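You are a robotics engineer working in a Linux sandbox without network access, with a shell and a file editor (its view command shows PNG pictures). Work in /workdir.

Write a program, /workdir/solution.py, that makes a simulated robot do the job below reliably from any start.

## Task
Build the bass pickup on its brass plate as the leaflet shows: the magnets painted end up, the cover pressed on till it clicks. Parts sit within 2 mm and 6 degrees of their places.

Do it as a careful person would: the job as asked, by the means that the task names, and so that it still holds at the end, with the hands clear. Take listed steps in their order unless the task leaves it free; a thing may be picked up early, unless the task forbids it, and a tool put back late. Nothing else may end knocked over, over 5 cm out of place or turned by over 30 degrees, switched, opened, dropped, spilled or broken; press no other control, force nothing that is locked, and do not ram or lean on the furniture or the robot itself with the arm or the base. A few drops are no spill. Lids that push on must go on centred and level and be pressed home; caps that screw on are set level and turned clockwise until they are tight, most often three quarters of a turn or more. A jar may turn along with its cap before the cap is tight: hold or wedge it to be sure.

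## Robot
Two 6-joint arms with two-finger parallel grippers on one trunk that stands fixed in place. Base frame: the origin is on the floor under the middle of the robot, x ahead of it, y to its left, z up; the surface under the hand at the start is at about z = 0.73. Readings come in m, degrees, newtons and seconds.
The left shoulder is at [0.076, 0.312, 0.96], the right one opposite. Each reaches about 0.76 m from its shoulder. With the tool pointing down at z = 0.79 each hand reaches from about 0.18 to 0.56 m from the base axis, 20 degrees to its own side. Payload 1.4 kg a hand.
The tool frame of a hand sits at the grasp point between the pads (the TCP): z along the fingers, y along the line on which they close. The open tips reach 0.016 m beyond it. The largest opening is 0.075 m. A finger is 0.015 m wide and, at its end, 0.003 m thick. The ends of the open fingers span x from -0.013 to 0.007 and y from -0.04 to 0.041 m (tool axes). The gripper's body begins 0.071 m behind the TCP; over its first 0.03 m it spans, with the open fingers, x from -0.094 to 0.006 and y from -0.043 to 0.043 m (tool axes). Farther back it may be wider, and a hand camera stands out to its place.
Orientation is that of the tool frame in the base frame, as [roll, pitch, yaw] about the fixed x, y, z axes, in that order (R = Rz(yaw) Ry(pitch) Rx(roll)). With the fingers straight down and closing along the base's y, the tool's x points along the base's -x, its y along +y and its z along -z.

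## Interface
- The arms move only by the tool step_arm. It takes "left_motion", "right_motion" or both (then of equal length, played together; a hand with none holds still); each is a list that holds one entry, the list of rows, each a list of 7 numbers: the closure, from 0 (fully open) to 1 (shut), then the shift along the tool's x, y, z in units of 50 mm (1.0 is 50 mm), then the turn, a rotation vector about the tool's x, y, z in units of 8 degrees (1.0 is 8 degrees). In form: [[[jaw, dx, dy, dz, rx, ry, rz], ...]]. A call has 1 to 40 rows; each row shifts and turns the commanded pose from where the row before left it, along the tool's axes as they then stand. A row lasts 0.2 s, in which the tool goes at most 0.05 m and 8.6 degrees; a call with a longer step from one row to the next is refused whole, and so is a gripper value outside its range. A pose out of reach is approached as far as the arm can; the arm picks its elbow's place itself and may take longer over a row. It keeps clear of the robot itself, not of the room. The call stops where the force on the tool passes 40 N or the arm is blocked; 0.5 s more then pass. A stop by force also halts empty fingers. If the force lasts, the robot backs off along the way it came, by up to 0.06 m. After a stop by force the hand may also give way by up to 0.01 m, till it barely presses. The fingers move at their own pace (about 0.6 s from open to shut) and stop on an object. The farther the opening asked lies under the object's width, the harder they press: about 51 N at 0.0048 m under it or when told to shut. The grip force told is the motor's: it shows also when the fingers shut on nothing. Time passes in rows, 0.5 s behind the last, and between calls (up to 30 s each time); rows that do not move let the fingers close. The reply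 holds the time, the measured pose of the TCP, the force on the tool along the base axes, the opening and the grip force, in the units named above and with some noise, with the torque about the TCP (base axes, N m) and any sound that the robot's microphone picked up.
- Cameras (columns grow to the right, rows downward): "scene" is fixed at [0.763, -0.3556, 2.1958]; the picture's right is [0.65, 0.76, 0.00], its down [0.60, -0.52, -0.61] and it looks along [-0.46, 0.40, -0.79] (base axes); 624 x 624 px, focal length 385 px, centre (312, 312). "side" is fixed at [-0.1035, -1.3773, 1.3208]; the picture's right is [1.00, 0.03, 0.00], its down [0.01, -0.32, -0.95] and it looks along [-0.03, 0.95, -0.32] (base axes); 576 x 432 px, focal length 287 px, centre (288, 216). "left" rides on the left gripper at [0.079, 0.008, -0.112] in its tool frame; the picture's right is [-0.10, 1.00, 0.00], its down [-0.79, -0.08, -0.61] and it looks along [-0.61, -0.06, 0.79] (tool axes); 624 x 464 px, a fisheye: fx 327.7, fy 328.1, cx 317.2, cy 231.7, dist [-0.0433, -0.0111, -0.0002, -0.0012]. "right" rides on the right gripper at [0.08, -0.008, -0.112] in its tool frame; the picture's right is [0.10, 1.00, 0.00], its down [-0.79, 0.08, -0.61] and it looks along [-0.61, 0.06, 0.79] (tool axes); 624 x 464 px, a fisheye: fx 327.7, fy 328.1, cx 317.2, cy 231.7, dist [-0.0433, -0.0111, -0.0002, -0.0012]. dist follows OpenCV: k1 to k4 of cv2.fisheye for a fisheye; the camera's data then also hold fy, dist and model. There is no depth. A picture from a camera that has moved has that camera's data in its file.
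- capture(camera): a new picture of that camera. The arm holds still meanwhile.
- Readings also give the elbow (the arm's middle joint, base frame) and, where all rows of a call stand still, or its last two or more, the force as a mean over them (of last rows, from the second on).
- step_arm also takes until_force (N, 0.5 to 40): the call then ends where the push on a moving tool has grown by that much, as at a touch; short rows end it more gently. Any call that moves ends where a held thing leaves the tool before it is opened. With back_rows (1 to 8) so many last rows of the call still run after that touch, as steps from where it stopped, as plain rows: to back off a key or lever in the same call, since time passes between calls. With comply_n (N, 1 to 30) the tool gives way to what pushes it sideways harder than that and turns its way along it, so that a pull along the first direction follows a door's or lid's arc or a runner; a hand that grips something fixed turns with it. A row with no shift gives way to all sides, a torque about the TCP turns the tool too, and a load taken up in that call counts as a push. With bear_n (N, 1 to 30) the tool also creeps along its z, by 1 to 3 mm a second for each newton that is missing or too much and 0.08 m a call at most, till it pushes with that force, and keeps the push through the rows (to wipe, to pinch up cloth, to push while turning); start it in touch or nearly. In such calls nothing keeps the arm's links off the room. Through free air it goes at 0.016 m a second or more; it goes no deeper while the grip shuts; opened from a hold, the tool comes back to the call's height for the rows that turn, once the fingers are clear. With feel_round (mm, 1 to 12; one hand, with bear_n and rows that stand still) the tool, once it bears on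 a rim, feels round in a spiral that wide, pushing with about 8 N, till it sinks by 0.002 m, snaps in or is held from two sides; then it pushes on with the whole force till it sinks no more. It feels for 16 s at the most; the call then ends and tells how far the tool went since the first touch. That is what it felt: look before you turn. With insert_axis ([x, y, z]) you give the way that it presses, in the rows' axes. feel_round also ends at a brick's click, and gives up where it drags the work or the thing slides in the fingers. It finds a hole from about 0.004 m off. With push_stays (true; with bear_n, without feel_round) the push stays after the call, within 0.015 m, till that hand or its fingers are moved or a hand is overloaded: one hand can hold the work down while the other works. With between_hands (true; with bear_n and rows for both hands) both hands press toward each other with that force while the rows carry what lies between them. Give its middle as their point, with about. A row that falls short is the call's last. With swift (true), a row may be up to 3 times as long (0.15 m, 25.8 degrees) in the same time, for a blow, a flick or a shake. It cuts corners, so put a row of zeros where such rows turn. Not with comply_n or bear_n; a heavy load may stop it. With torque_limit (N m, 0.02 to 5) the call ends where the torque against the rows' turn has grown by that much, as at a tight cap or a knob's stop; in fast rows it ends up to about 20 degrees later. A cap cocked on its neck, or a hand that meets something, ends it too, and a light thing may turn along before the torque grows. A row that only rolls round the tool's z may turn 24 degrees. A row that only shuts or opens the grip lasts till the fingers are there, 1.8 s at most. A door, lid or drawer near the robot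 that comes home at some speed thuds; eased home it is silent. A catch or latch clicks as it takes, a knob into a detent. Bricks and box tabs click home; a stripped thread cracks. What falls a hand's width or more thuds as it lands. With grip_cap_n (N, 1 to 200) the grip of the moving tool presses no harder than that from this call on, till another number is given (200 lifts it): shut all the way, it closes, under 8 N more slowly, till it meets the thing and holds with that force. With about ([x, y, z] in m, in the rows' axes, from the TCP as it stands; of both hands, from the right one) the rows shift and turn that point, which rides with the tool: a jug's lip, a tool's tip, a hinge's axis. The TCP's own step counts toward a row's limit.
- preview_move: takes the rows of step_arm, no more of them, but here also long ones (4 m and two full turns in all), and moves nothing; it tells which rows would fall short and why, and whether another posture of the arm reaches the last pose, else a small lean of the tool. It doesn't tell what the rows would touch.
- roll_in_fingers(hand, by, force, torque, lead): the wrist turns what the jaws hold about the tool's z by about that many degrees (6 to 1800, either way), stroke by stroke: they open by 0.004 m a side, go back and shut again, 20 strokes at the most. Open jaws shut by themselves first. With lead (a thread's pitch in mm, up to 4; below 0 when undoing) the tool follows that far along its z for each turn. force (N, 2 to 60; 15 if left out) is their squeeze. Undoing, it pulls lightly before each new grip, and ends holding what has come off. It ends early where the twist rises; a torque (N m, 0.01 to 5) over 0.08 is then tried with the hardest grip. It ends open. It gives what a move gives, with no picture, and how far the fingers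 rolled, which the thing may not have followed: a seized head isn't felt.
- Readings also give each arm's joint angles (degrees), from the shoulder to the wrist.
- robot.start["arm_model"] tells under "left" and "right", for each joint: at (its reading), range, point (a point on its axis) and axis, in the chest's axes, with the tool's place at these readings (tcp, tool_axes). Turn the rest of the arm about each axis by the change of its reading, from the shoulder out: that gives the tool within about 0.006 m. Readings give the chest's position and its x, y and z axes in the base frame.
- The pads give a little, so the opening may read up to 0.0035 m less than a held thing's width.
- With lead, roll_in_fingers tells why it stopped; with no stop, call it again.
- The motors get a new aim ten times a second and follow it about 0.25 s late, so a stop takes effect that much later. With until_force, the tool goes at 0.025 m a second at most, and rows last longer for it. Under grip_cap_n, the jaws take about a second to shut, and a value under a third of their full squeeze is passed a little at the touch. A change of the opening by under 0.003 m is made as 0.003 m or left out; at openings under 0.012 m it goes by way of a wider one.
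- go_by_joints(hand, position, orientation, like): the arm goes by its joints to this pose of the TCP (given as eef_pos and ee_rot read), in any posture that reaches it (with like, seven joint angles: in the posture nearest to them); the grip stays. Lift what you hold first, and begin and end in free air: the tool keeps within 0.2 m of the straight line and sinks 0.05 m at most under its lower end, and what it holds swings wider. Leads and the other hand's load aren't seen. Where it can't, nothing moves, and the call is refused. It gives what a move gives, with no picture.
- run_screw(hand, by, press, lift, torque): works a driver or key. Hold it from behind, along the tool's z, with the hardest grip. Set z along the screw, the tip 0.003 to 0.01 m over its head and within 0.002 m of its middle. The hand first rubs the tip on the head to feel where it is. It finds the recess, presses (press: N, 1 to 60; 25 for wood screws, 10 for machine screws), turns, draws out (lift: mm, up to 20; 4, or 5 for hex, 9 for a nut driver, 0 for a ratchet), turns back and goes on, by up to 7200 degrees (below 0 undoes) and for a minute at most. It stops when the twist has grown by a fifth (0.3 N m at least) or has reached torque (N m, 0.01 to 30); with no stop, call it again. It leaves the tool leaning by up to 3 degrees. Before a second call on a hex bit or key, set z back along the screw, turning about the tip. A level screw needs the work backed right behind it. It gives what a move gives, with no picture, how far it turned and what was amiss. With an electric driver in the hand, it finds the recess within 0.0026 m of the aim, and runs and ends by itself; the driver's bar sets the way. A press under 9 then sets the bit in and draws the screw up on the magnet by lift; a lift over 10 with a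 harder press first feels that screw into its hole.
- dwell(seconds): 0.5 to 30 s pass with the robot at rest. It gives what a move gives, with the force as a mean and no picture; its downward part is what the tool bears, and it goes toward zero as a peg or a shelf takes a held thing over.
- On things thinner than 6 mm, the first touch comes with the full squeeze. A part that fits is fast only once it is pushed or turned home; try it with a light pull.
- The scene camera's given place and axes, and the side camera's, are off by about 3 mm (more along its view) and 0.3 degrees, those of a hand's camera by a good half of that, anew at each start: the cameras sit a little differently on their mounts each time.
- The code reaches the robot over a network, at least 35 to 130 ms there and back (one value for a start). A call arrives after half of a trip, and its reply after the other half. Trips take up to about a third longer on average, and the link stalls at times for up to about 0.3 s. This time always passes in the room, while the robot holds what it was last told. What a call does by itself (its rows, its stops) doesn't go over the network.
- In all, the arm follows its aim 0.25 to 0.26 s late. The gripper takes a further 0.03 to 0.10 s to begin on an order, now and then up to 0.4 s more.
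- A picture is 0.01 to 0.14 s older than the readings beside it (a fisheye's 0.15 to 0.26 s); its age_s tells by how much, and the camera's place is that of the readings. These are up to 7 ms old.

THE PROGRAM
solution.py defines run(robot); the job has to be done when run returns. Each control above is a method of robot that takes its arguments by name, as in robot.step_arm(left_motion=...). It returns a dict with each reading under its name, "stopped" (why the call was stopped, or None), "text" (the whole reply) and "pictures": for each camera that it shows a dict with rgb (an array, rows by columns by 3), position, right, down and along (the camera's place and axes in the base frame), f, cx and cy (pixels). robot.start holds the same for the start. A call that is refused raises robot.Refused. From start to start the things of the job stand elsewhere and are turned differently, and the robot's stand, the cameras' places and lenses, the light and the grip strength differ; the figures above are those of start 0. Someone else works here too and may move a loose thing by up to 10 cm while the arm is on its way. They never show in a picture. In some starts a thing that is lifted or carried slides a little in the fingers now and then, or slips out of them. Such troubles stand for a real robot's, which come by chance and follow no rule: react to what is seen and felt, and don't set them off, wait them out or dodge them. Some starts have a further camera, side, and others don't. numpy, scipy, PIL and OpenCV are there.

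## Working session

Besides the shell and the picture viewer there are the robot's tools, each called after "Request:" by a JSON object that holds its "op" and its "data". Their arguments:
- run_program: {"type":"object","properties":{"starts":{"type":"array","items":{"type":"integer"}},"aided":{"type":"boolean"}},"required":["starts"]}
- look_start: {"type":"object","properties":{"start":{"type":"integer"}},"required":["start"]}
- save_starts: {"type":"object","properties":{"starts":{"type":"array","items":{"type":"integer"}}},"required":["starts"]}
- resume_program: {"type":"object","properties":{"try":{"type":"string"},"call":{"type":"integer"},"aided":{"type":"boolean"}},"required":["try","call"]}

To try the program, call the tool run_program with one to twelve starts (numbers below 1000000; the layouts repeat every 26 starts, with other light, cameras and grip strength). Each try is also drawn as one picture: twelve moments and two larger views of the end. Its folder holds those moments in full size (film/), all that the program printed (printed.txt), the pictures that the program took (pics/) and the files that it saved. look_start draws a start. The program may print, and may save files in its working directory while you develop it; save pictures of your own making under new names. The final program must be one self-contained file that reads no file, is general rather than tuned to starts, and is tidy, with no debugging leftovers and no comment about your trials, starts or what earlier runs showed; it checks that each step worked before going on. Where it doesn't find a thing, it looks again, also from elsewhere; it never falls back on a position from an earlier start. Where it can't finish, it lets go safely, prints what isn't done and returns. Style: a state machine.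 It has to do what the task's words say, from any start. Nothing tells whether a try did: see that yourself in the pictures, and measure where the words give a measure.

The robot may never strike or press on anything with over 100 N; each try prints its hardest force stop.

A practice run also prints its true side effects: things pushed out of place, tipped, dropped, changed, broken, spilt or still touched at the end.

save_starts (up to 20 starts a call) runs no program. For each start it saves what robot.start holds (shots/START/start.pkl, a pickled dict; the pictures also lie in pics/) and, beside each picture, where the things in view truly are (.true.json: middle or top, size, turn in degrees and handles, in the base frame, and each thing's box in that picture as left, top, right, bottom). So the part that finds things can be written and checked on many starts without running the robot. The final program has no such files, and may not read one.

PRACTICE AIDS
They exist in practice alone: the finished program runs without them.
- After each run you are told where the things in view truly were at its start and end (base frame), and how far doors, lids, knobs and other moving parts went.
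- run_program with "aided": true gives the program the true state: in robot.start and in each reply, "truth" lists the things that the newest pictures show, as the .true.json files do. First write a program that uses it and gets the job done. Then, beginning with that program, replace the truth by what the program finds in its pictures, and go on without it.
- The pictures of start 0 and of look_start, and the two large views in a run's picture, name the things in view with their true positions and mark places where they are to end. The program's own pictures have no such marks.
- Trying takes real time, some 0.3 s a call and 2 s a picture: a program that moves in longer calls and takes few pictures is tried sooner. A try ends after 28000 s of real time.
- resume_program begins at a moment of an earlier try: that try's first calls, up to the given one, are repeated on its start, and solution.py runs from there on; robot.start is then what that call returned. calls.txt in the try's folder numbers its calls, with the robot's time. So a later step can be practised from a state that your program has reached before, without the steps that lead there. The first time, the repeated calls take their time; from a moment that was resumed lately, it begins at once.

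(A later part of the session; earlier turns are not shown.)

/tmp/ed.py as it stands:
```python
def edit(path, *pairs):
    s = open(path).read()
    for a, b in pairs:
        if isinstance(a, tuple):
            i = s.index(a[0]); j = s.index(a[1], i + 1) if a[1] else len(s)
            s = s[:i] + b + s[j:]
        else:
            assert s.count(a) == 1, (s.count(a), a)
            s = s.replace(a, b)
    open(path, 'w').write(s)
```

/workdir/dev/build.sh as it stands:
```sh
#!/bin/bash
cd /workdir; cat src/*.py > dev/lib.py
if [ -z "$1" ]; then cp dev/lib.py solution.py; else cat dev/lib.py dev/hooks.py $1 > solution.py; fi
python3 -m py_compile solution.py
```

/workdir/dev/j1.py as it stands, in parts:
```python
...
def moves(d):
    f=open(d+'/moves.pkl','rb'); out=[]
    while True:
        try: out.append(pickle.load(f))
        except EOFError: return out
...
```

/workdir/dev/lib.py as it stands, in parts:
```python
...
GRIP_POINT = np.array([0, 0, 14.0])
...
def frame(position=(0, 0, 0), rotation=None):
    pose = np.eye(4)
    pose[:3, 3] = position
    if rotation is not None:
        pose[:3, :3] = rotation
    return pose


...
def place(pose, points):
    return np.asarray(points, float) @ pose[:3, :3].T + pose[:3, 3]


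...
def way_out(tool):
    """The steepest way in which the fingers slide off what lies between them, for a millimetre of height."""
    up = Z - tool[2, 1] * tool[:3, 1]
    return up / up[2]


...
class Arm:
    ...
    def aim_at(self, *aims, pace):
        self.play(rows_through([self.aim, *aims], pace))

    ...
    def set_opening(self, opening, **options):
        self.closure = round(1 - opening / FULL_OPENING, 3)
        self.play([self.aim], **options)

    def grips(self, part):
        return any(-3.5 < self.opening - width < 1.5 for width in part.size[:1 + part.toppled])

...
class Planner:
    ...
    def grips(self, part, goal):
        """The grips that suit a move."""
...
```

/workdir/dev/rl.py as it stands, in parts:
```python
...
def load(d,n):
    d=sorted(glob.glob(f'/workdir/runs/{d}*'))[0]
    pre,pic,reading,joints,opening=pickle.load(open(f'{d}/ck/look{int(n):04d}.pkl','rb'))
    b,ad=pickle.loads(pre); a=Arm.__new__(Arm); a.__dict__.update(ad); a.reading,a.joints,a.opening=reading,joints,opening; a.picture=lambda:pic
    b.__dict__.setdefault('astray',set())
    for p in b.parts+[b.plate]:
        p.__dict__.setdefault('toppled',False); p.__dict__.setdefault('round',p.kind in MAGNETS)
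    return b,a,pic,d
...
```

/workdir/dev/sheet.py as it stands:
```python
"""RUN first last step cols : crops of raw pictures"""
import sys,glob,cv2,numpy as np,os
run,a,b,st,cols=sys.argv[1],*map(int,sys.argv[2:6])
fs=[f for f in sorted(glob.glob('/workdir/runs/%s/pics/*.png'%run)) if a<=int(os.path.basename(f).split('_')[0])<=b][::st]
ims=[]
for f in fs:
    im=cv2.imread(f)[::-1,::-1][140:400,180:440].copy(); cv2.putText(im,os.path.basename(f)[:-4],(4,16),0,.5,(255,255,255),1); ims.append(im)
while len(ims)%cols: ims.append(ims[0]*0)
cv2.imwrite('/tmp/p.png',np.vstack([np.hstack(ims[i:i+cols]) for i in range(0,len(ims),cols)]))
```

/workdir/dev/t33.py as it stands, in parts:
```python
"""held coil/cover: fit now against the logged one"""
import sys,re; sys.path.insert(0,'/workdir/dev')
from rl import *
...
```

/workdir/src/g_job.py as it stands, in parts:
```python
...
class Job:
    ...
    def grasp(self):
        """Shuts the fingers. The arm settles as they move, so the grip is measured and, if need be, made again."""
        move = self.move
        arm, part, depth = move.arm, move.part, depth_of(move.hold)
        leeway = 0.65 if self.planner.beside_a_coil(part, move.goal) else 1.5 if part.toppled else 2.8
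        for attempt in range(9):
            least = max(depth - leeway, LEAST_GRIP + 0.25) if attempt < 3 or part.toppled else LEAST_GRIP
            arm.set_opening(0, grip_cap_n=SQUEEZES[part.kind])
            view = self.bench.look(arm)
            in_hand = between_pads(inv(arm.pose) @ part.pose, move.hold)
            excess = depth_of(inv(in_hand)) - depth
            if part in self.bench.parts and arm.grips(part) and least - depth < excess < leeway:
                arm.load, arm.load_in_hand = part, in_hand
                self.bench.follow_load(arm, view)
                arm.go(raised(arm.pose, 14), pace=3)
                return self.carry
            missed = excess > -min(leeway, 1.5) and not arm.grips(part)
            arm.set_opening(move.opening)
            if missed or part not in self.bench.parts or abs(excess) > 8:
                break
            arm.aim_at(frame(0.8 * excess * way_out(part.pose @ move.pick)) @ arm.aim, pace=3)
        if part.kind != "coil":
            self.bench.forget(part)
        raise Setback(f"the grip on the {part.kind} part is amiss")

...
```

```bash
cd /workdir && cat dev/r13.py; dev/build.sh dev/r13.py
```

```text
def run(robot):
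    drive(robot, cap=700, stop=lambda job, state: job.bench.taker_of(SEATS[1]))
```

Request:
{"op": "run_program", "data": {"starts": [131,136,140], "aided": true}}

```text
start 131: the program ran to its end; ended at 112 s after 80 calls; force stops 0; side effects: none; picture: runs/035_start131/film.png
truly, at the start (base frame, m): wound coil middle [0.604, -0.11, 0.744], turned -164.0 degrees; wound coil middle [0.483, -0.239, 0.737], turned 26.0 degrees; blue pole magnet middle [0.524, 0.147, 0.748], turned -90.0 degrees; red pole magnet middle [0.524, 0.179, 0.749], turned -90.0 degrees; red pole magnet middle [0.476, 0.115, 0.749], turned -90.0 degrees; blue pole magnet middle [0.476, 0.179, 0.748], turned -90.0 degrees; blue pole magnet middle [0.524, 0.115, 0.748], turned -90.0 degrees; red pole magnet middle [0.524, 0.083, 0.749], turned -90.0 degrees; red pole magnet middle [0.476, 0.147, 0.749], turned -90.0 degrees; blue pole magnet middle [0.476, 0.083, 0.748], turned -90.0 degrees; black pickup cover middle [0.488, -0.121, 0.747], turned -64.0 degrees; brass pickup plate middle [0.5, 0.0, 0.743], turned -90.0 degrees; pickup kit board middle [0.5, 0.0, 0.738], turned -90.0 degrees; yellow band t-shirt middle [0.605, 0.464, 0.765], its own corners (two of the hem, then the upper outer ends) [[0.6, 0.383, 0.732], [0.582, 0.459, 0.731], [0.703, 0.48, 0.731], [0.532, 0.403, 0.733]], the middle of its top edge [0.658, 0.556, 0.732], 17% lying open
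truly, at the end (base frame, m): wound coil middle [0.511, 0.0, 0.749], turned -90.0 degrees; wound coil middle [0.489, 0.0, 0.749], turned 90.0 degrees; blue pole magnet middle [0.524, 0.147, 0.748], turned -90.0 degrees; red pole magnet middle [0.524, 0.179, 0.749], turned -90.0 degrees; red pole magnet middle [0.476, 0.115, 0.749], turned -90.0 degrees; blue pole magnet middle [0.476, 0.179, 0.748], turned -90.0 degrees; blue pole magnet middle [0.524, 0.115, 0.748], turned -90.0 degrees; red pole magnet middle [0.524, 0.083, 0.749], turned -90.0 degrees; red pole magnet middle [0.476, 0.147, 0.749], turned -90.0 degrees; blue pole magnet middle [0.476, 0.083, 0.748], turned -90.0 degrees; black pickup cover middle [0.488, -0.121, 0.747], turned -64.0 degrees; brass pickup plate middle [0.5, 0.0, 0.743], turned -90.0 degrees; pickup kit board middle [0.5, 0.0, 0.738], turned -90.0 degrees; pickup leaflet middle [0.799, 0.041, 0.863], turned -86.0 degrees; yellow band t-shirt middle [0.605, 0.464, 0.765], its own corners (two of the hem, then the upper outer ends) [[0.6, 0.383, 0.732], [0.582, 0.459, 0.731], [0.703, 0.48, 0.731], [0.532, 0.403, 0.733]], the middle of its top edge [0.658, 0.556, 0.732], 17% lying open

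start 136: the program ran to its end; ended at 142 s after 104 calls; force stops 0; side effects: none; picture: runs/035_start136/film.png
truly, at the start (base frame, m): wound coil middle [0.627, 0.047, 0.746], turned 138.0 degrees; wound coil middle [0.56, -0.085, 0.746], turned -95.0 degrees; red pole magnet middle [0.574, 0.229, 0.749], turned -90.0 degrees; red pole magnet middle [0.526, 0.165, 0.749], turned -90.0 degrees; blue pole magnet middle [0.526, 0.229, 0.748], turned -90.0 degrees; red pole magnet middle [0.526, 0.197, 0.749], turned -90.0 degrees; black pickup cover middle [0.445, -0.169, 0.743], turned -75.0 degrees; brass pickup plate middle [0.55, 0.05, 0.743], turned -90.0 degrees; pickup kit board middle [0.55, 0.05, 0.738], turned -90.0 degrees
truly, at the end (base frame, m): wound coil middle [0.539, 0.05, 0.749], turned 90.0 degrees; wound coil middle [0.561, 0.05, 0.749], turned -90.0 degrees; blue pole magnet middle [0.574, 0.197, 0.748], turned -90.0 degrees; red pole magnet middle [0.574, 0.229, 0.749], turned -90.0 degrees; red pole magnet middle [0.526, 0.165, 0.749], turned -90.0 degrees; blue pole magnet middle [0.526, 0.229, 0.748], turned -90.0 degrees; blue pole magnet middle [0.574, 0.165, 0.748], turned -90.0 degrees; red pole magnet middle [0.574, 0.133, 0.749], turned -90.0 degrees; red pole magnet middle [0.526, 0.197, 0.749], turned -90.0 degrees; blue pole magnet middle [0.526, 0.133, 0.748], turned -90.0 degrees; black pickup cover middle [0.445, -0.169, 0.743], turned -75.0 degrees; brass pickup plate middle [0.55, 0.05, 0.743], turned -90.0 degrees; pickup kit board middle [0.55, 0.05, 0.738], turned -90.0 degrees; pickup leaflet middle [0.839, 0.055, 0.863], turned -92.0 degrees; orange pick tin middle [0.5, -0.41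, 0.552], turned -95.0 degrees; driver repair board middle [0.555, 0.22, 0.378], turned -90.0 degrees

start 140: the program ran to its end; ended at 103 s after 75 calls; force stops 0; side effects: none; picture: runs/035_start140/film.png
truly, at the start (base frame, m): wound coil middle [0.569, -0.282, 0.746], turned -20.0 degrees; wound coil middle [0.448, -0.323, 0.741], turned -3.0 degrees; blue pole magnet middle [0.524, 0.047, 0.748], turned -90.0 degrees; red pole magnet middle [0.524, 0.079, 0.749], turned -90.0 degrees; red pole magnet middle [0.476, 0.015, 0.749], turned -90.0 degrees; blue pole magnet middle [0.476, 0.079, 0.748], turned -90.0 degrees; blue pole magnet middle [0.524, 0.015, 0.748], turned -90.0 degrees; red pole magnet middle [0.524, -0.017, 0.749], turned -90.0 degrees; red pole magnet middle [0.476, 0.047, 0.749], turned -90.0 degrees; blue pole magnet middle [0.476, -0.017, 0.748], turned -90.0 degrees; black pickup cover middle [0.448, -0.235, 0.747], turned -87.0 degrees; brass pickup plate middle [0.5, -0.1, 0.743], turned -90.0 degrees; pickup kit board middle [0.5, -0.1, 0.738], turned -90.0 degrees; yellow band t-shirt middle [0.605, 0.364, 0.765], its own corners (two of the hem, then the upper outer ends) [[0.6, 0.283, 0.732], [0.582, 0.359, 0.731], [0.703, 0.38, 0.731], [0.532, 0.303, 0.733]], the middle of its top edge [0.658, 0.456, 0.732], 17% lying open
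truly, at the end (base frame, m): wound coil middle [0.511, -0.099, 0.749], turned 90.0 degrees; wound coil middle [0.489, -0.1, 0.749], turned 90.0 degrees; blue pole magnet middle [0.524, 0.047, 0.748], turned -90.0 degrees; red pole magnet middle [0.524, 0.079, 0.749], turned -90.0 degrees; red pole magnet middle [0.476, 0.015, 0.749], turned -90.0 degrees; blue pole magnet middle [0.476, 0.079, 0.748], turned -90.0 degrees; blue pole magnet middle [0.524, 0.015, 0.748], turned -90.0 degrees; red pole magnet middle [0.524, -0.017, 0.749], turned -90.0 degrees; red pole magnet middle [0.476, 0.047, 0.749], turned -90.0 degrees; blue pole magnet middle [0.476, -0.017, 0.748], turned -90.0 degrees; black pickup cover middle [0.448, -0.235, 0.747], turned -87.0 degrees; brass pickup plate middle [0.5, -0.1, 0.743], turned -90.0 degrees; pickup kit board middle [0.5, -0.1, 0.738], turned -90.0 degrees; pickup leaflet middle [0.786, -0.054, 0.863], turned -87.0 degrees; yellow band t-shirt middle [0.605, 0.364, 0.765], its own corners (two of the hem, then the upper outer ends) [[0.6, 0.283, 0.732], [0.582, 0.359, 0.731], [0.703, 0.38, 0.731], [0.532, 0.303, 0.733]], the middle of its top edge [0.658, 0.456, 0.732], 17% lying open; red scrap dish middle [0.505, -0.148, 0.39], turned -90.0 degrees
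```

```bash
cd /workdir && for s in 131 136 140; do echo == $s; grep -E "STATE.*(approach|drag|recover|survey|finish|set_down)|DEPTH|TEXT|LOST|GONE" runs/035_start$s/log.txt | cut -c1-170; done
```

```text
== 131
STATE 13 t20 approach right coil(105.6 -109.9 12.0 y-74.0 t9.6) pitch 42 open 35 spin 0 way None 
  DEPTH 7.4 of 8.5
STATE 50 t75 approach right coil(-17.3 -239.4 5.0 y-64.7 t2.5) pitch 28 open 35 spin 0 way None 
  DEPTH 2.9 of 3.5
== 136
STATE 13 t20 approach left coil(9.6 -135.2 14.0 y-5.9 t2.0) pitch 42 open 35 spin 0 way None 
  DEPTH 7.9 of 8.5
STATE 64 t94 approach left coil(78.2 -5.4 12.5 y48.4 t0.6) pitch 28 open 35 spin 0 way None 
  DEPTH 7.4 of 3.5
  DEPTH 7.6 of 3.5
  DEPTH 2.9 of 3.5
== 140
STATE 13 t18 approach right coil(68.8 -182.2 14.0 y69.6 t1.9) pitch 20 open 35 spin -180 way None 
  DEPTH 10.4 of 8.5
STATE 44 t62 approach right coil(-52.0 -226.5 7.7 y-93.3 t29.6) pitch 10 open 35 spin 0 way None 
  DEPTH 3.8 of 3.5
```

```bash
cd /workdir && for s in 131 136 140; do ls runs/031_start$s/pics/*.png | xargs -n1 basename | sed 's/_left.png/l/; s/_right.png/r/' | grep -v png | head -75 | tr '\n' ' '; echo; done; python3 dev/sheet.py 031_start140 44 130 1 5
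```

```text
000l 000r 005r 007l 011r 016l 023r 028r 032r 035r 039r 044r 048r 051r 055r 059r 064r 068r 071r 075r 081r 087r 093r 098r 104r 110r 116r 121r 129r 133r 136r 140r 145r 151r 155r 159r 162r 166r 170r 177l 181l 184l 187l 192l 195l 198l 203l 207l 212l 215l 218l 222l 226l 229l 233l 237l 241l 246l 249l 252l 255l 260l 263l 266l 271l 275l 279l 282l 286l 289l 293l 296l 299l 304l 308l 
000l 000r 005r 007l 011r 016l 021l 025l 029l 032l 037l 040l 044l 047l 051l 055l 058l 062l 067l 072l 075l 079l 082l 088l 094l 100l 106l 111l 117l 123l 129l 138l 142l 146l 149l 152l 158l 163l 169l 174l 183l 187l 190l 193l 197l 200l 205l 212l 217l 220l 223l 227l 232l 236l 239l 243l 248l 253l 257l 260l 263l 268l 273l 276l 279l 282l 286l 291l 294l 297l 300l 304l 307l 310l 313l 
000l 000r 004r 007l 010r 015l 021r 025r 029r 032r 037r 041r 044r 048r 053r 059r 063r 066r 070r 076r 083r 087r 090r 094r 098r 102r 105r 109r 112r 117r 122r 125r 129r 132r 136r 140r 143r 148r 153r 158r 161r 165r 168r 172r 175r 179r 183r 188r 193r 196r 199r 202r 207r 210r 213r 218r 222r 229l 232l 235l 239l 243l 246l 249l 254l 258l 265r 268r 272r 275r 279r 284r 287r 291r 295r 
```

View /tmp/p.png

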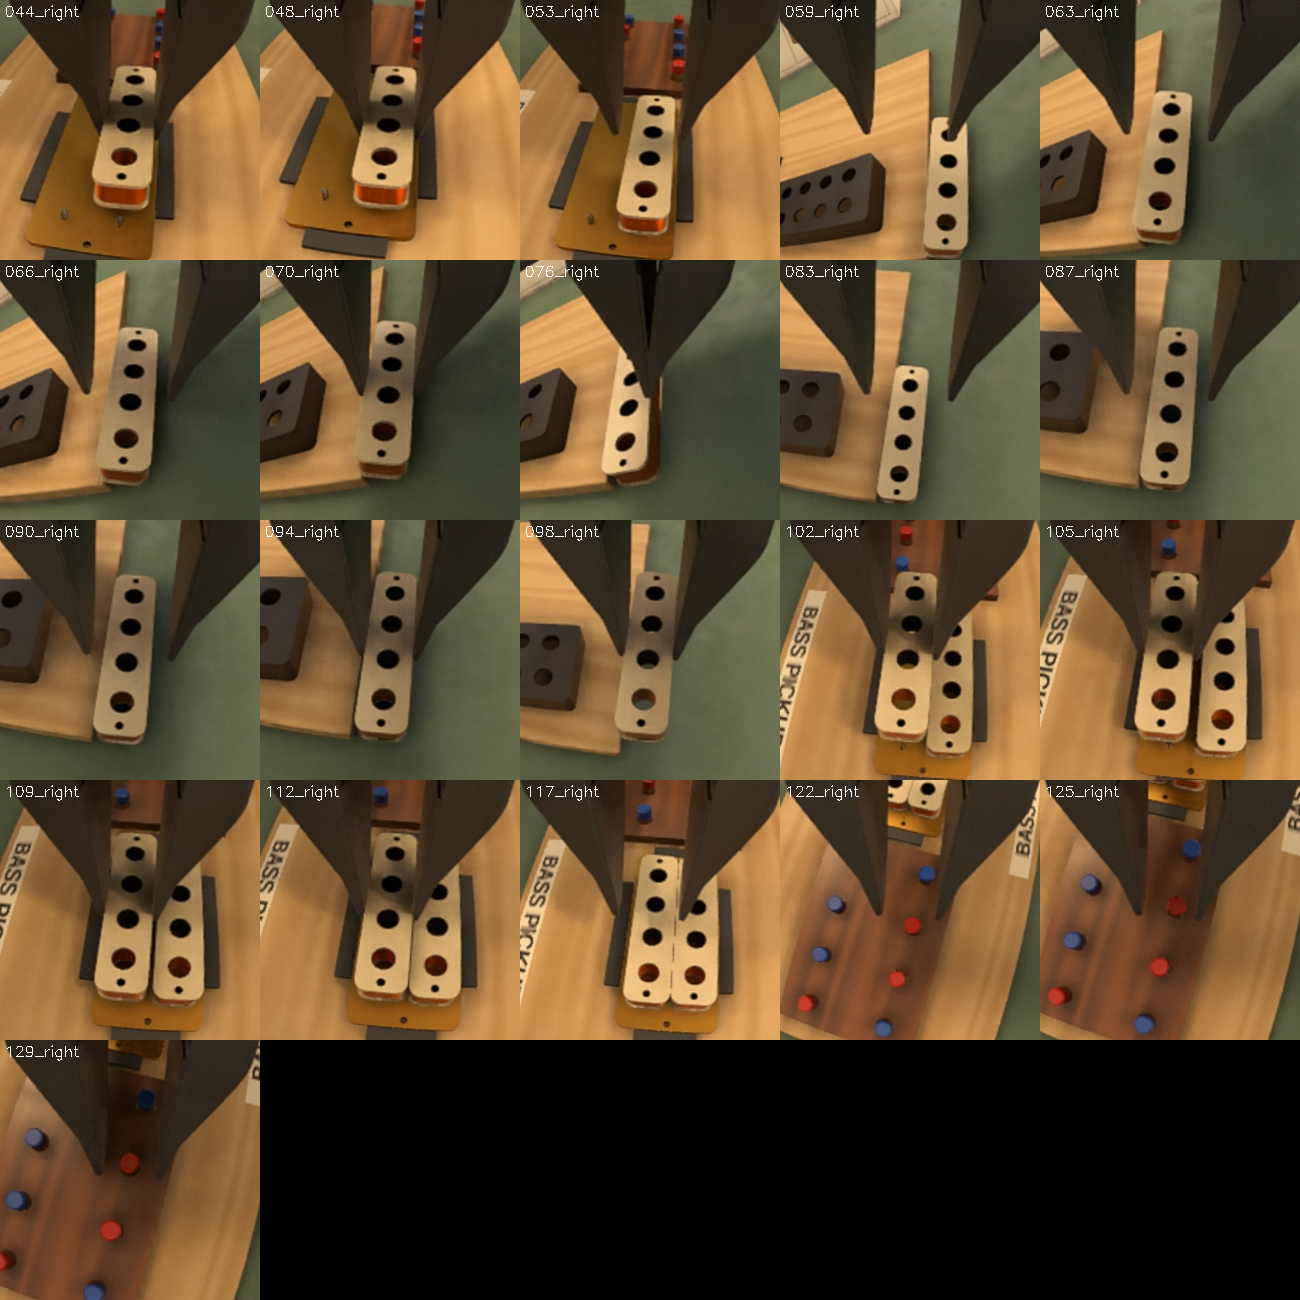

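```bash
cd /workdir; cat > dev/t34.py <<'EOF'
"""aim and reading heights through the depth loops"""
import sys,pickle,glob,re,numpy as np
np.set_printoptions(precision=1,suppress=True,linewidth=200)
for run in sys.argv[1:]:
    d='/workdir/runs/'+run; f=open(d+'/moves.pkl','rb'); M={}
    while True:
        try: r=pickle.load(f)
        except EOFError: break
        if r[0]=='move': M[r[2]]=r
    L=open(d+'/log.txt').read().split('\n'); print('==',run)
    first=True
    for i,l in enumerate(L):
        if 'DEPTH' in l and 'of 3.5' in l:
            n=int([x for x in L[:i] if x.startswith(' look')][-1].split()[1])
            ks=[k for k in range(n-4,n+1) if k in M]
            tip=lambda T:(T@np.array([0,0,14,1]))[2]
            print(l.strip(),' '.join('%d: aim %.1f read %.1f op %.0f |'%(k,tip(M[k][4])-740,tip(M[k][5])-740,M[k][8]) for k in ks))
EOF
python3 dev/t34.py 028_start98 028_start89 028_start59 035_start136 025_start57 027_start73
```

```text
== 028_start98
DEPTH 4.6 of 3.5 53: aim 15.8 read 21.3 op 35 | 55: aim 15.8 read 19.3 op 20 | 56: aim 15.8 read 19.3 op 20 |
DEPTH 4.3 of 3.5 58: aim 15.8 read 18.3 op 35 | 59: aim 15.8 read 20.2 op 35 | 60: aim 16.7 read 19.3 op 20 | 61: aim 16.7 read 19.3 op 20 |
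DEPTH 4.4 of 3.5 63: aim 16.7 read 18.9 op 35 | 64: aim 16.7 read 19.1 op 35 | 65: aim 17.4 read 19.4 op 20 | 66: aim 17.4 read 19.4 op 20 |
DEPTH 4.2 of 3.5 68: aim 17.4 read 18.9 op 35 | 69: aim 17.4 read 19.2 op 35 | 70: aim 18.1 read 19.1 op 20 | 71: aim 18.1 read 19.2 op 20 |
DEPTH 8.4 of 3.5 73: aim 18.1 read 20.2 op 35 | 74: aim 18.1 read 20.3 op 35 | 75: aim 18.7 read 18.0 op 21 | 76: aim 18.7 read 18.0 op 21 |
DEPTH 1.9 of 3.5 78: aim 18.7 read 18.4 op 35 | 79: aim 18.7 read 18.4 op 35 | 80: aim 22.6 read 24.3 op 0 | 81: aim 22.6 read 24.3 op 0 |
DEPTH 2.0 of 3.5 83: aim 22.6 read 24.2 op 35 | 84: aim 22.6 read 23.2 op 35 | 85: aim 21.3 read 24.0 op 0 | 86: aim 21.3 read 24.0 op 0 |
DEPTH 3.8 of 3.5 88: aim 21.3 read 23.4 op 35 | 89: aim 21.3 read 23.0 op 35 | 90: aim 20.1 read 22.2 op 0 | 91: aim 20.1 read 22.3 op 0 |
DEPTH 4.1 of 3.5 107: aim 7.2 read 12.4 op 35 | 109: aim 7.2 read 10.8 op 20 | 110: aim 7.2 read 10.7 op 20 |
== 028_start89
DEPTH 1.4 of 3.5 58: aim 21.6 read 24.0 op 35 | 60: aim 21.6 read 23.4 op 21 | 61: aim 21.6 read 23.4 op 21 |
DEPTH 2.0 of 3.5 63: aim 21.6 read 23.3 op 35 | 64: aim 21.6 read 22.7 op 35 | 65: aim 19.9 read 22.8 op 21 | 66: aim 19.9 read 22.8 op 21 |
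DEPTH 4.4 of 3.5 68: aim 19.9 read 22.7 op 35 | 69: aim 19.9 read 21.9 op 35 | 70: aim 18.7 read 20.7 op 21 | 71: aim 18.7 read 20.7 op 21 |
DEPTH 4.8 of 3.5 73: aim 18.7 read 20.7 op 35 | 74: aim 18.7 read 20.4 op 35 | 75: aim 19.5 read 20.2 op 21 | 76: aim 19.5 read 20.2 op 21 |
DEPTH 4.9 of 3.5 78: aim 19.5 read 20.2 op 35 | 79: aim 19.5 read 19.8 op 35 | 80: aim 20.5 read 19.9 op 21 | 81: aim 20.5 read 20.0 op 21 |
DEPTH 4.4 of 3.5 83: aim 20.5 read 20.0 op 35 | 84: aim 20.5 read 20.2 op 35 | 85: aim 21.6 read 20.5 op 21 | 86: aim 21.6 read 20.4 op 21 |
DEPTH 3.5 of 3.5 88: aim 21.6 read 20.6 op 35 | 89: aim 21.6 read 20.6 op 35 | 90: aim 22.4 read 21.7 op 21 | 91: aim 22.4 read 21.7 op 21 |
== 028_start59
DEPTH 5.1 of 3.5 108: aim 10.8 read 12.6 op 35 | 110: aim 10.8 read 10.5 op 21 | 111: aim 10.8 read 10.4 op 21 |
DEPTH 7.1 of 3.5 113: aim 10.8 read 10.4 op 35 | 114: aim 10.8 read 9.2 op 35 | 115: aim 12.1 read 10.0 op 21 | 116: aim 12.1 read 10.0 op 21 |
DEPTH 5.1 of 3.5 118: aim 12.1 read 11.2 op 35 | 119: aim 12.1 read 11.4 op 35 | 120: aim 15.0 read 12.1 op 21 | 121: aim 15.0 read 12.2 op 21 |
DEPTH 1.3 of 3.5 123: aim 15.0 read 10.9 op 35 | 124: aim 15.0 read 11.3 op 35 | 125: aim 16.3 read 14.3 op 21 | 126: aim 16.3 read 14.3 op 21 |
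DEPTH 4.4 of 3.5 128: aim 16.3 read 15.3 op 35 | 129: aim 16.3 read 14.4 op 35 | 130: aim 14.6 read 11.3 op 21 | 131: aim 14.6 read 11.3 op 21 |
DEPTH 2.8 of 3.5 133: aim 14.6 read 11.3 op 35 | 134: aim 14.6 read 11.3 op 35 | 135: aim 15.3 read 13.5 op 21 | 136: aim 15.3 read 13.4 op 21 |
== 035_start136
DEPTH 7.4 of 3.5 73: aim 20.6 read 19.7 op 35 | 75: aim 20.6 read 19.1 op 21 | 76: aim 20.6 read 19.6 op 21 |
DEPTH 7.6 of 3.5 78: aim 20.6 read 19.6 op 35 | 79: aim 20.6 read 19.9 op 35 | 80: aim 23.7 read 19.5 op 21 | 81: aim 23.7 read 20.3 op 21 |
DEPTH 2.9 of 3.5 83: aim 23.7 read 24.4 op 35 | 84: aim 23.7 read 24.7 op 35 | 85: aim 27.0 read 23.7 op 20 | 86: aim 27.0 read 23.8 op 20 |
== 025_start57
DEPTH 4.8 of 3.5 55: aim 10.1 read 13.9 op 35 | 57: aim 10.1 read 11.0 op 21 | 58: aim 10.1 read 11.0 op 21 |
DEPTH 4.7 of 3.5 60: aim 10.1 read 10.0 op 35 | 61: aim 10.1 read 10.0 op 35 | 62: aim 11.2 read 11.9 op 21 | 63: aim 11.2 read 11.7 op 21 |
DEPTH 4.9 of 3.5 65: aim 11.2 read 11.7 op 35 | 66: aim 11.2 read 11.9 op 35 | 67: aim 12.2 read 11.3 op 21 | 68: aim 12.2 read 11.4 op 21 |
DEPTH 3.9 of 3.5 70: aim 12.2 read 12.3 op 35 | 71: aim 12.2 read 13.8 op 35 | 72: aim 13.3 read 12.5 op 21 | 73: aim 13.3 read 12.5 op 21 |
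== 027_start73
DEPTH 5.0 of 3.5 53: aim 10.1 read 13.2 op 35 | 55: aim 10.1 read 11.5 op 21 | 56: aim 10.1 read 11.3 op 21 |
DEPTH 5.1 of 3.5 58: aim 10.1 read 11.4 op 35 | 59: aim 10.1 read 11.5 op 35 | 60: aim 11.2 read 11.4 op 21 | 61: aim 11.2 read 11.4 op 21 |
DEPTH 4.5 of 3.5 63: aim 11.2 read 11.4 op 35 | 64: aim 11.2 read 11.4 op 35 | 65: aim 12.5 read 11.5 op 21 | 66: aim 12.5 read 11.8 op 21 |
DEPTH 3.6 of 3.5 68: aim 12.5 read 12.5 op 35 | 69: aim 12.5 read 12.5 op 35 | 70: aim 13.3 read 12.8 op 21 | 71: aim 13.3 read 12.9 op 21 |
```

```bash
cd /workdir && cat > dev/t35.py <<'EOF'
import sys,pickle,glob,re,numpy as np
np.set_printoptions(precision=2,suppress=True,linewidth=200)
rows=[]
tip=lambda T:(T@np.array([0,0,14,1]))[2]
for d in sorted(glob.glob('/workdir/runs/0[23]*')):
    try: f=open(d+'/moves.pkl','rb')
    except FileNotFoundError: continue
    M={}
    while True:
        try: r=pickle.load(f)
        except Exception: break
        if r[0]=='move': M[r[2]]=r
    L=open(d+'/log.txt').read().split('\n'); prev=None
    for i,l in enumerate(L):
        if l.startswith('STATE'): prev=None
        if 'DEPTH' in l:
            n=int([x for x in L[:i] if x.startswith(' look')][-1].split()[1]); dep,want=float(l.split()[1]),float(l.split()[3])
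            if n-1 not in M: continue
            cur=(tip(M[n-1][4]),tip(M[n-1][5]),dep,M[n-1][8])
            if prev and min(prev[3],cur[3])>5: rows.append((cur[0]-prev[1],prev[0]-prev[1],cur[1]-prev[1],prev[2]-cur[2],want))
            prev=cur
R=np.array(rows); print(len(R))
for name,y in (('read',R[:,2]),('depth',R[:,3])):
    for cols in ([0],[0,1]):
        A=np.c_[R[:,cols],np.ones(len(R))]; c=np.linalg.lstsq(A,y,rcond=None)[0]; print(name,cols,c,np.std(y-A@c).round(2))
for r in R[np.argsort(R[:,0])]: print(r)
EOF
python3 dev/t35.py
```

```text
93
read [0] [0.11 0.41] 1.35
read [0, 1] [ 0.7  -0.77 -0.1 ] 1.13
depth [0] [0.1  0.37] 1.58
depth [0, 1] [ 0.74 -0.82 -0.18] 1.37
[-26.4  -23.52  -0.47  -0.4    8.5 ]
[-23.53 -20.7   -0.01   0.1    8.5 ]
[-20.72 -17.92  -0.02   0.     8.5 ]
[-18.13 -15.3   -0.21   0.     8.5 ]
[-15.38 -12.54  -0.08   0.     8.5 ]
[-12.94  -9.86  -0.4   -0.4    8.5 ]
[-9.94 -6.93 -0.08  0.1   8.5 ]
[-7.06 -3.91 -0.14 -0.1   8.5 ]
[-5.09 -3.47 -3.42 -3.1   3.5 ]
[-4.01 -2.84 -2.1  -2.4   3.5 ]
[-3.75 -2.31 -1.4  -1.4   3.5 ]
[-3.51 -2.45 -1.84 -2.    3.5 ]
[-3.46 -2.23 -1.2  -1.4   3.5 ]
[-3.44 -1.79 -0.6  -0.6   3.5 ]
[-3.17 -2.22 -0.57 -0.6   3.5 ]
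[-2.88 -2.29 -0.28 -0.2   3.5 ]
[-2.66 -1.6  -1.53 -1.4   3.5 ]
[-2.55 -3.42  0.03  0.3   3.5 ]
[-2.47 -0.85 -1.49 -1.6   3.5 ]
[-2.27 -1.21 -1.71 -1.7   3.5 ]
[-2.21 -1.54 -1.66 -1.7   3.5 ]
[-1.88 -2.58  0.11 -0.1   3.5 ]
[-1.75 -0.2  -2.5  -2.6   3.5 ]
[-1.62 -0.95 -0.09  0.    3.5 ]
[-1.44 -0.93 -0.62 -0.6   3.5 ]
[-1.3  -1.99 -0.22  0.2   3.5 ]
[-1.21 -1.91 -0.5  -0.4   3.5 ]
[-1.05 -0.45 -0.1   0.1   3.5 ]
[-0.9   0.71 -2.41 -3.3   3.5 ]
[-0.83 -1.66  1.    1.2   3.5 ]
[-0.79 -0.19 -1.2  -1.1   3.5 ]
[-0.64 -1.85 -0.31 -0.6   8.5 ]
[-0.52 -1.07 -1.21 -4.2   3.5 ]
[-0.15 -1.11  0.01  0.7   3.5 ]
[-0.06 -1.21  0.1  -0.1   3.5 ]
[ 0.05 -0.55 -1.   -2.1   3.5 ]
[ 0.18 -0.9   0.71  0.1   3.5 ]
[ 0.2  -0.31  0.    0.2   3.5 ]
[ 0.29  2.04 -3.   -3.1   3.5 ]
[ 0.31 -0.22  0.09  0.1   3.5 ]
[ 0.32 -0.71 -0.11 -0.1   3.5 ]
[ 0.34 -0.32  0.2  -0.2   3.5 ]
[ 0.46 -0.53 -0.31 -0.2   3.5 ]
[ 0.55 -0.77 -0.13  0.    3.5 ]
[ 0.56 -0.76  1.2   1.    8.  ]
[ 0.65 -0.08 -0.1   0.4   3.5 ]
[ 0.67 -0.24 -0.2  -1.    3.5 ]
[0.99 0.13 2.2  2.4  3.5 ]
[ 1.01  0.16 -0.1  -0.1   3.5 ]
[ 1.09 -0.16  0.4   0.6   3.5 ]
[1.28 0.75 0.29 0.1  3.5 ]
[ 1.33 -0.33  0.2   0.4   8.5 ]
[1.49 0.69 1.1  0.9  3.5 ]
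[ 1.51 -0.83  0.45  0.5   8.5 ]
[1.57 0.43 0.31 0.5  3.5 ]
[ 1.74  0.44 -0.4  -2.    3.5 ]
[1.92 0.77 1.1  1.   3.5 ]
[1.93 0.68 1.21 1.1  3.5 ]
[2.   1.26 1.31 0.9  3.5 ]
[2.09 0.57 2.94 3.9  3.5 ]
[2.12 1.11 2.3  1.9  3.5 ]
[2.29 0.25 1.29 0.1  3.5 ]
[2.45 1.13 0.3  0.1  8.5 ]
[2.45 1.4  0.9  0.7  3.5 ]
[2.51 1.51 0.31 0.9  3.5 ]
[ 2.54 -0.72  1.77  1.6   8.5 ]
[2.54 0.87 1.4  1.5  3.5 ]
[ 2.54 -0.26  1.98  1.6   3.5 ]
[ 2.59 -0.17  2.08  2.1   8.5 ]
[2.6  0.16 0.3  0.   8.5 ]
[2.61 1.66 2.81 3.1  3.5 ]
[2.61 1.29 0.21 0.4  3.5 ]
[2.67 0.4  1.81 1.4  8.5 ]
[ 2.95  1.   -0.38  0.3   3.5 ]
[3.22 2.39 2.51 3.   3.5 ]
[ 3.36  2.4   0.1  -0.1   3.5 ]
[3.45 1.15 1.79 1.7  3.5 ]
[3.47 2.15 3.95 3.9  8.5 ]
[3.49 1.77 1.1  1.1  3.5 ]
[3.67 2.44 1.6  1.6  3.5 ]
[4.04 3.29 2.1  1.6  3.5 ]
[ 4.08  0.93  0.62 -0.2   3.5 ]
[4.14 2.84 2.1  3.8  3.5 ]
[4.17 0.93 3.83 5.4  8.5 ]
[ 4.26  1.62 -0.08  1.8   8.5 ]
[ 4.29  3.26 -0.04 -0.6   3.5 ]
[ 4.78  2.3   0.1  -0.1   8.5 ]
[5.04 2.14 2.2  2.   3.5 ]
[5.21 2.03 1.18 1.5  3.5 ]
[5.87 4.32 1.19 1.3  3.5 ]
[6.03 4.02 2.81 2.4  3.5 ]
[6.71 3.45 3.51 4.7  3.5 ]
[7.23 4.68 4.47 3.6  8.5 ]
```

```bash
cd /workdir && python3 - <<'EOF'
import numpy as np
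rng=np.random.default_rng(0)
def sim(law,hi=lambda k:0.65,n=20000):
    cnt=[];miss=0
    for _ in range(n):
        e=rng.normal(.7,1.5); gap=rng.normal(-1.5,1.8); bias=rng.normal(.3,1); sg=rng.uniform(.4,1.4); m=False
        for k in range(9):
            if (-.65 if k<3 else -.9)<e<hi(k): break
            m|=e<-2.2
            gap=law(gap,e); d=.5*(gap-bias)+rng.normal(0,sg); e-=d; gap-=d
        else: k=9
        cnt.append(k); miss+=m
    c=np.array(cnt); return 'mean %.2f  >=5: %.3f  fail %.3f  too shallow %.3f'%(c.mean()+1,(c>=4).mean(),(c==9).mean(),miss/n)
print('now   ',sim(lambda g,e:g+.8*e))
print('aw    ',sim(lambda g,e:e if g*e<0 else g+.8*e))
print('aw1.4 ',sim(lambda g,e:1.4*e if g*e<0 else g+.8*e))
for a,b in ((.5,1.2),(.3,1.5),(0,1.7),(.5,1.5),(.3,1.2)): print('leak',a,b,sim(lambda g,e:a*g+b*e))
print('leak + wider',sim(lambda g,e:.3*g+1.5*e,hi=lambda k:.65 if k<3 else .95))
EOF
```

```text
now    mean 3.23  >=5: 0.263  fail 0.014  too shallow 0.076
aw     mean 2.73  >=5: 0.135  fail 0.007  too shallow 0.058
aw1.4  mean 2.62  >=5: 0.117  fail 0.006  too shallow 0.058
leak 0.5 1.2 mean 2.84  >=5: 0.159  fail 0.008  too shallow 0.051
leak 0.3 1.5 mean 2.67  >=5: 0.129  fail 0.009  too shallow 0.051
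leak 0 1.7 mean 2.63  >=5: 0.128  fail 0.020  too shallow 0.050
leak 0.5 1.5 mean 2.64  >=5: 0.119  fail 0.005  too shallow 0.050
leak 0.3 1.2 mean 2.90  >=5: 0.168  fail 0.022  too shallow 0.049
leak + wider mean 2.58  >=5: 0.105  fail 0.003  too shallow 0.047
```

```bash
cd /workdir && python3 dev/sheet.py 031_start136 75 205 1 5
```

```text
(no output)
```

View /tmp/p.png

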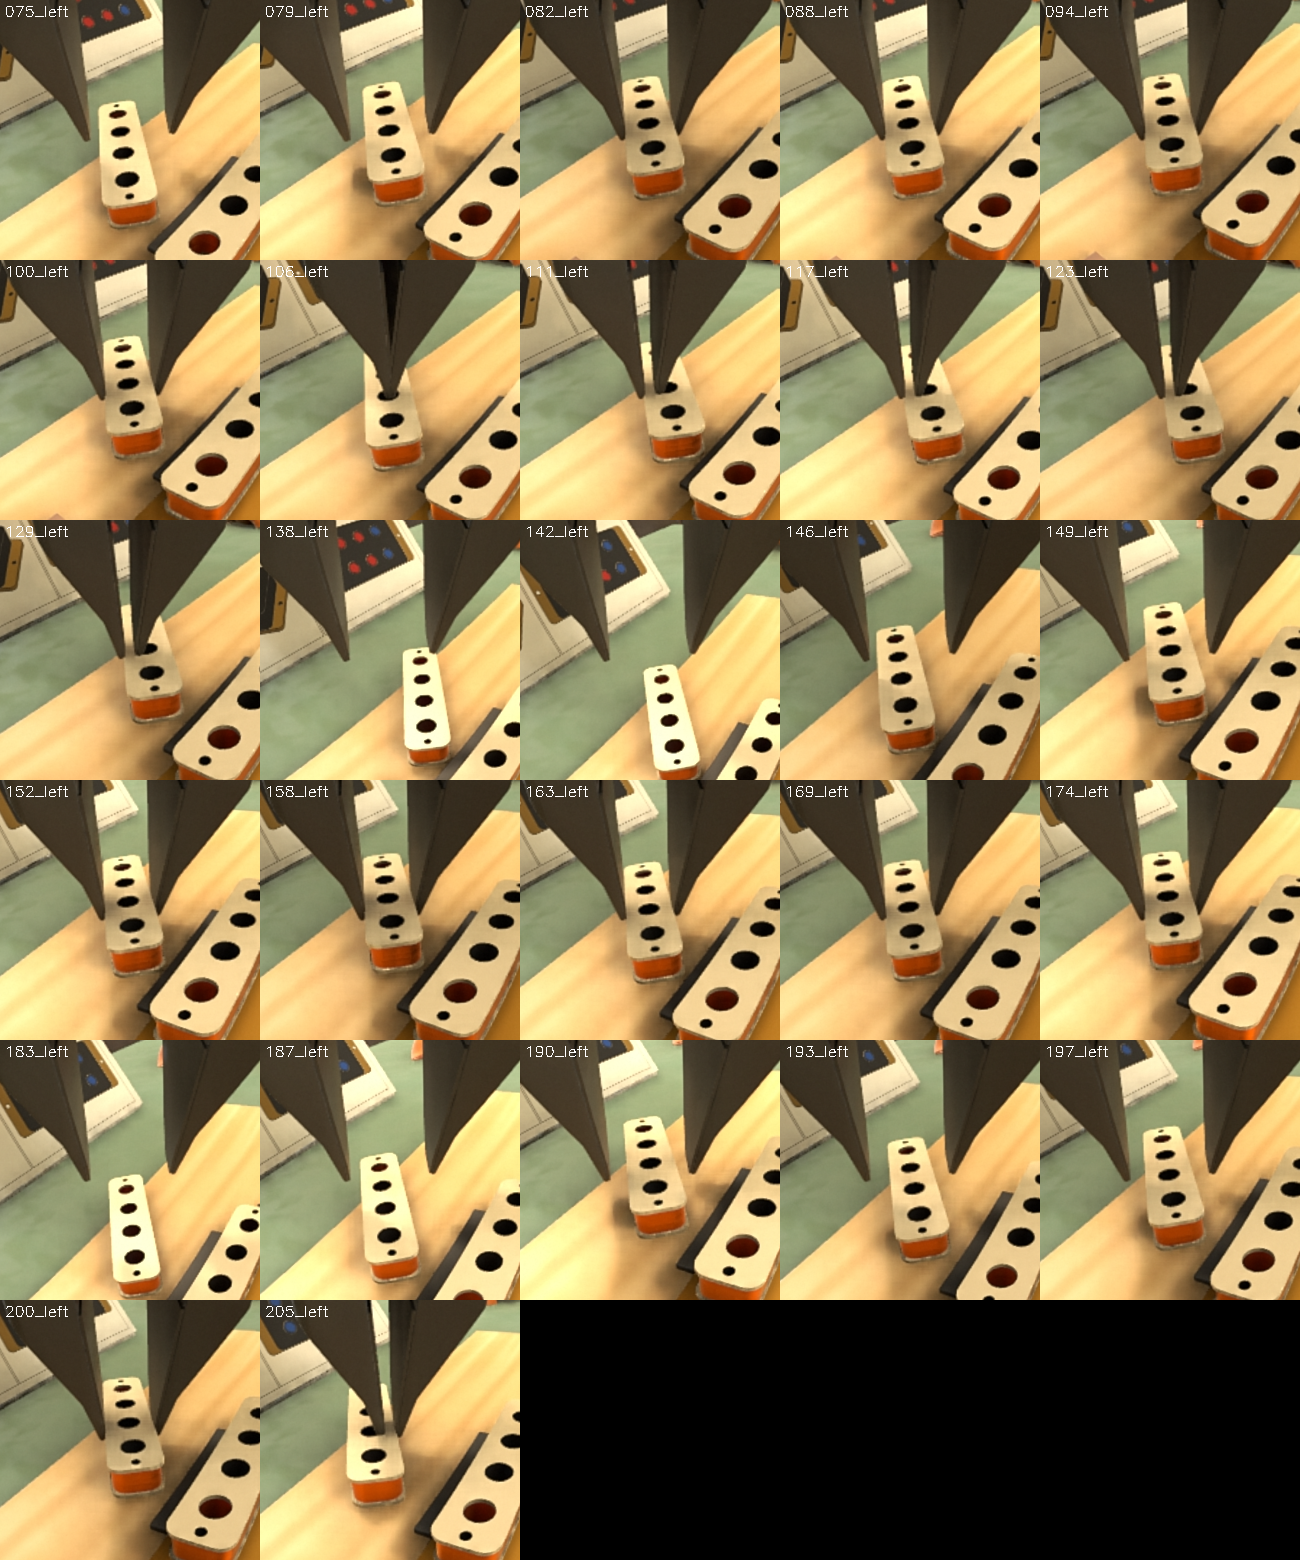

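```bash
cd /workdir && python3 - <<'EOF'
import sys; sys.path.insert(0,'/workdir/dev')
from ed import edit
edit('src/g_job.py',
('''            if part in self.bench.parts and arm.grips(part) and least - depth < excess < leeway:
''','''            gripped = part in self.bench.parts and arm.grips(part)
            if gripped and least - depth < excess < leeway:
'''),
('''            missed = excess > -min(leeway, 1.5) and not arm.grips(part)
            arm.set_opening(move.opening)
            if missed or part not in self.bench.parts or abs(excess) > 8:
                break
            arm.aim_at(frame(0.8 * excess * way_out(part.pose @ move.pick)) @ arm.aim, pace=3)
''','''            lead = (place(arm.aim, GRIP_POINT) - place(arm.reading, GRIP_POINT))[2]
            lift = 0.8 * excess if lead * excess > 0 else 1.3 * excess - np.clip(lead, -4, 4)
            arm.set_opening(move.opening)
            if not gripped or abs(excess) > 8:
                break
            arm.aim_at(frame(lift * way_out(part.pose @ move.pick)) @ arm.aim, pace=3)
'''))
EOF
dev/build.sh dev/r13.py
```

```text
(no output)
```

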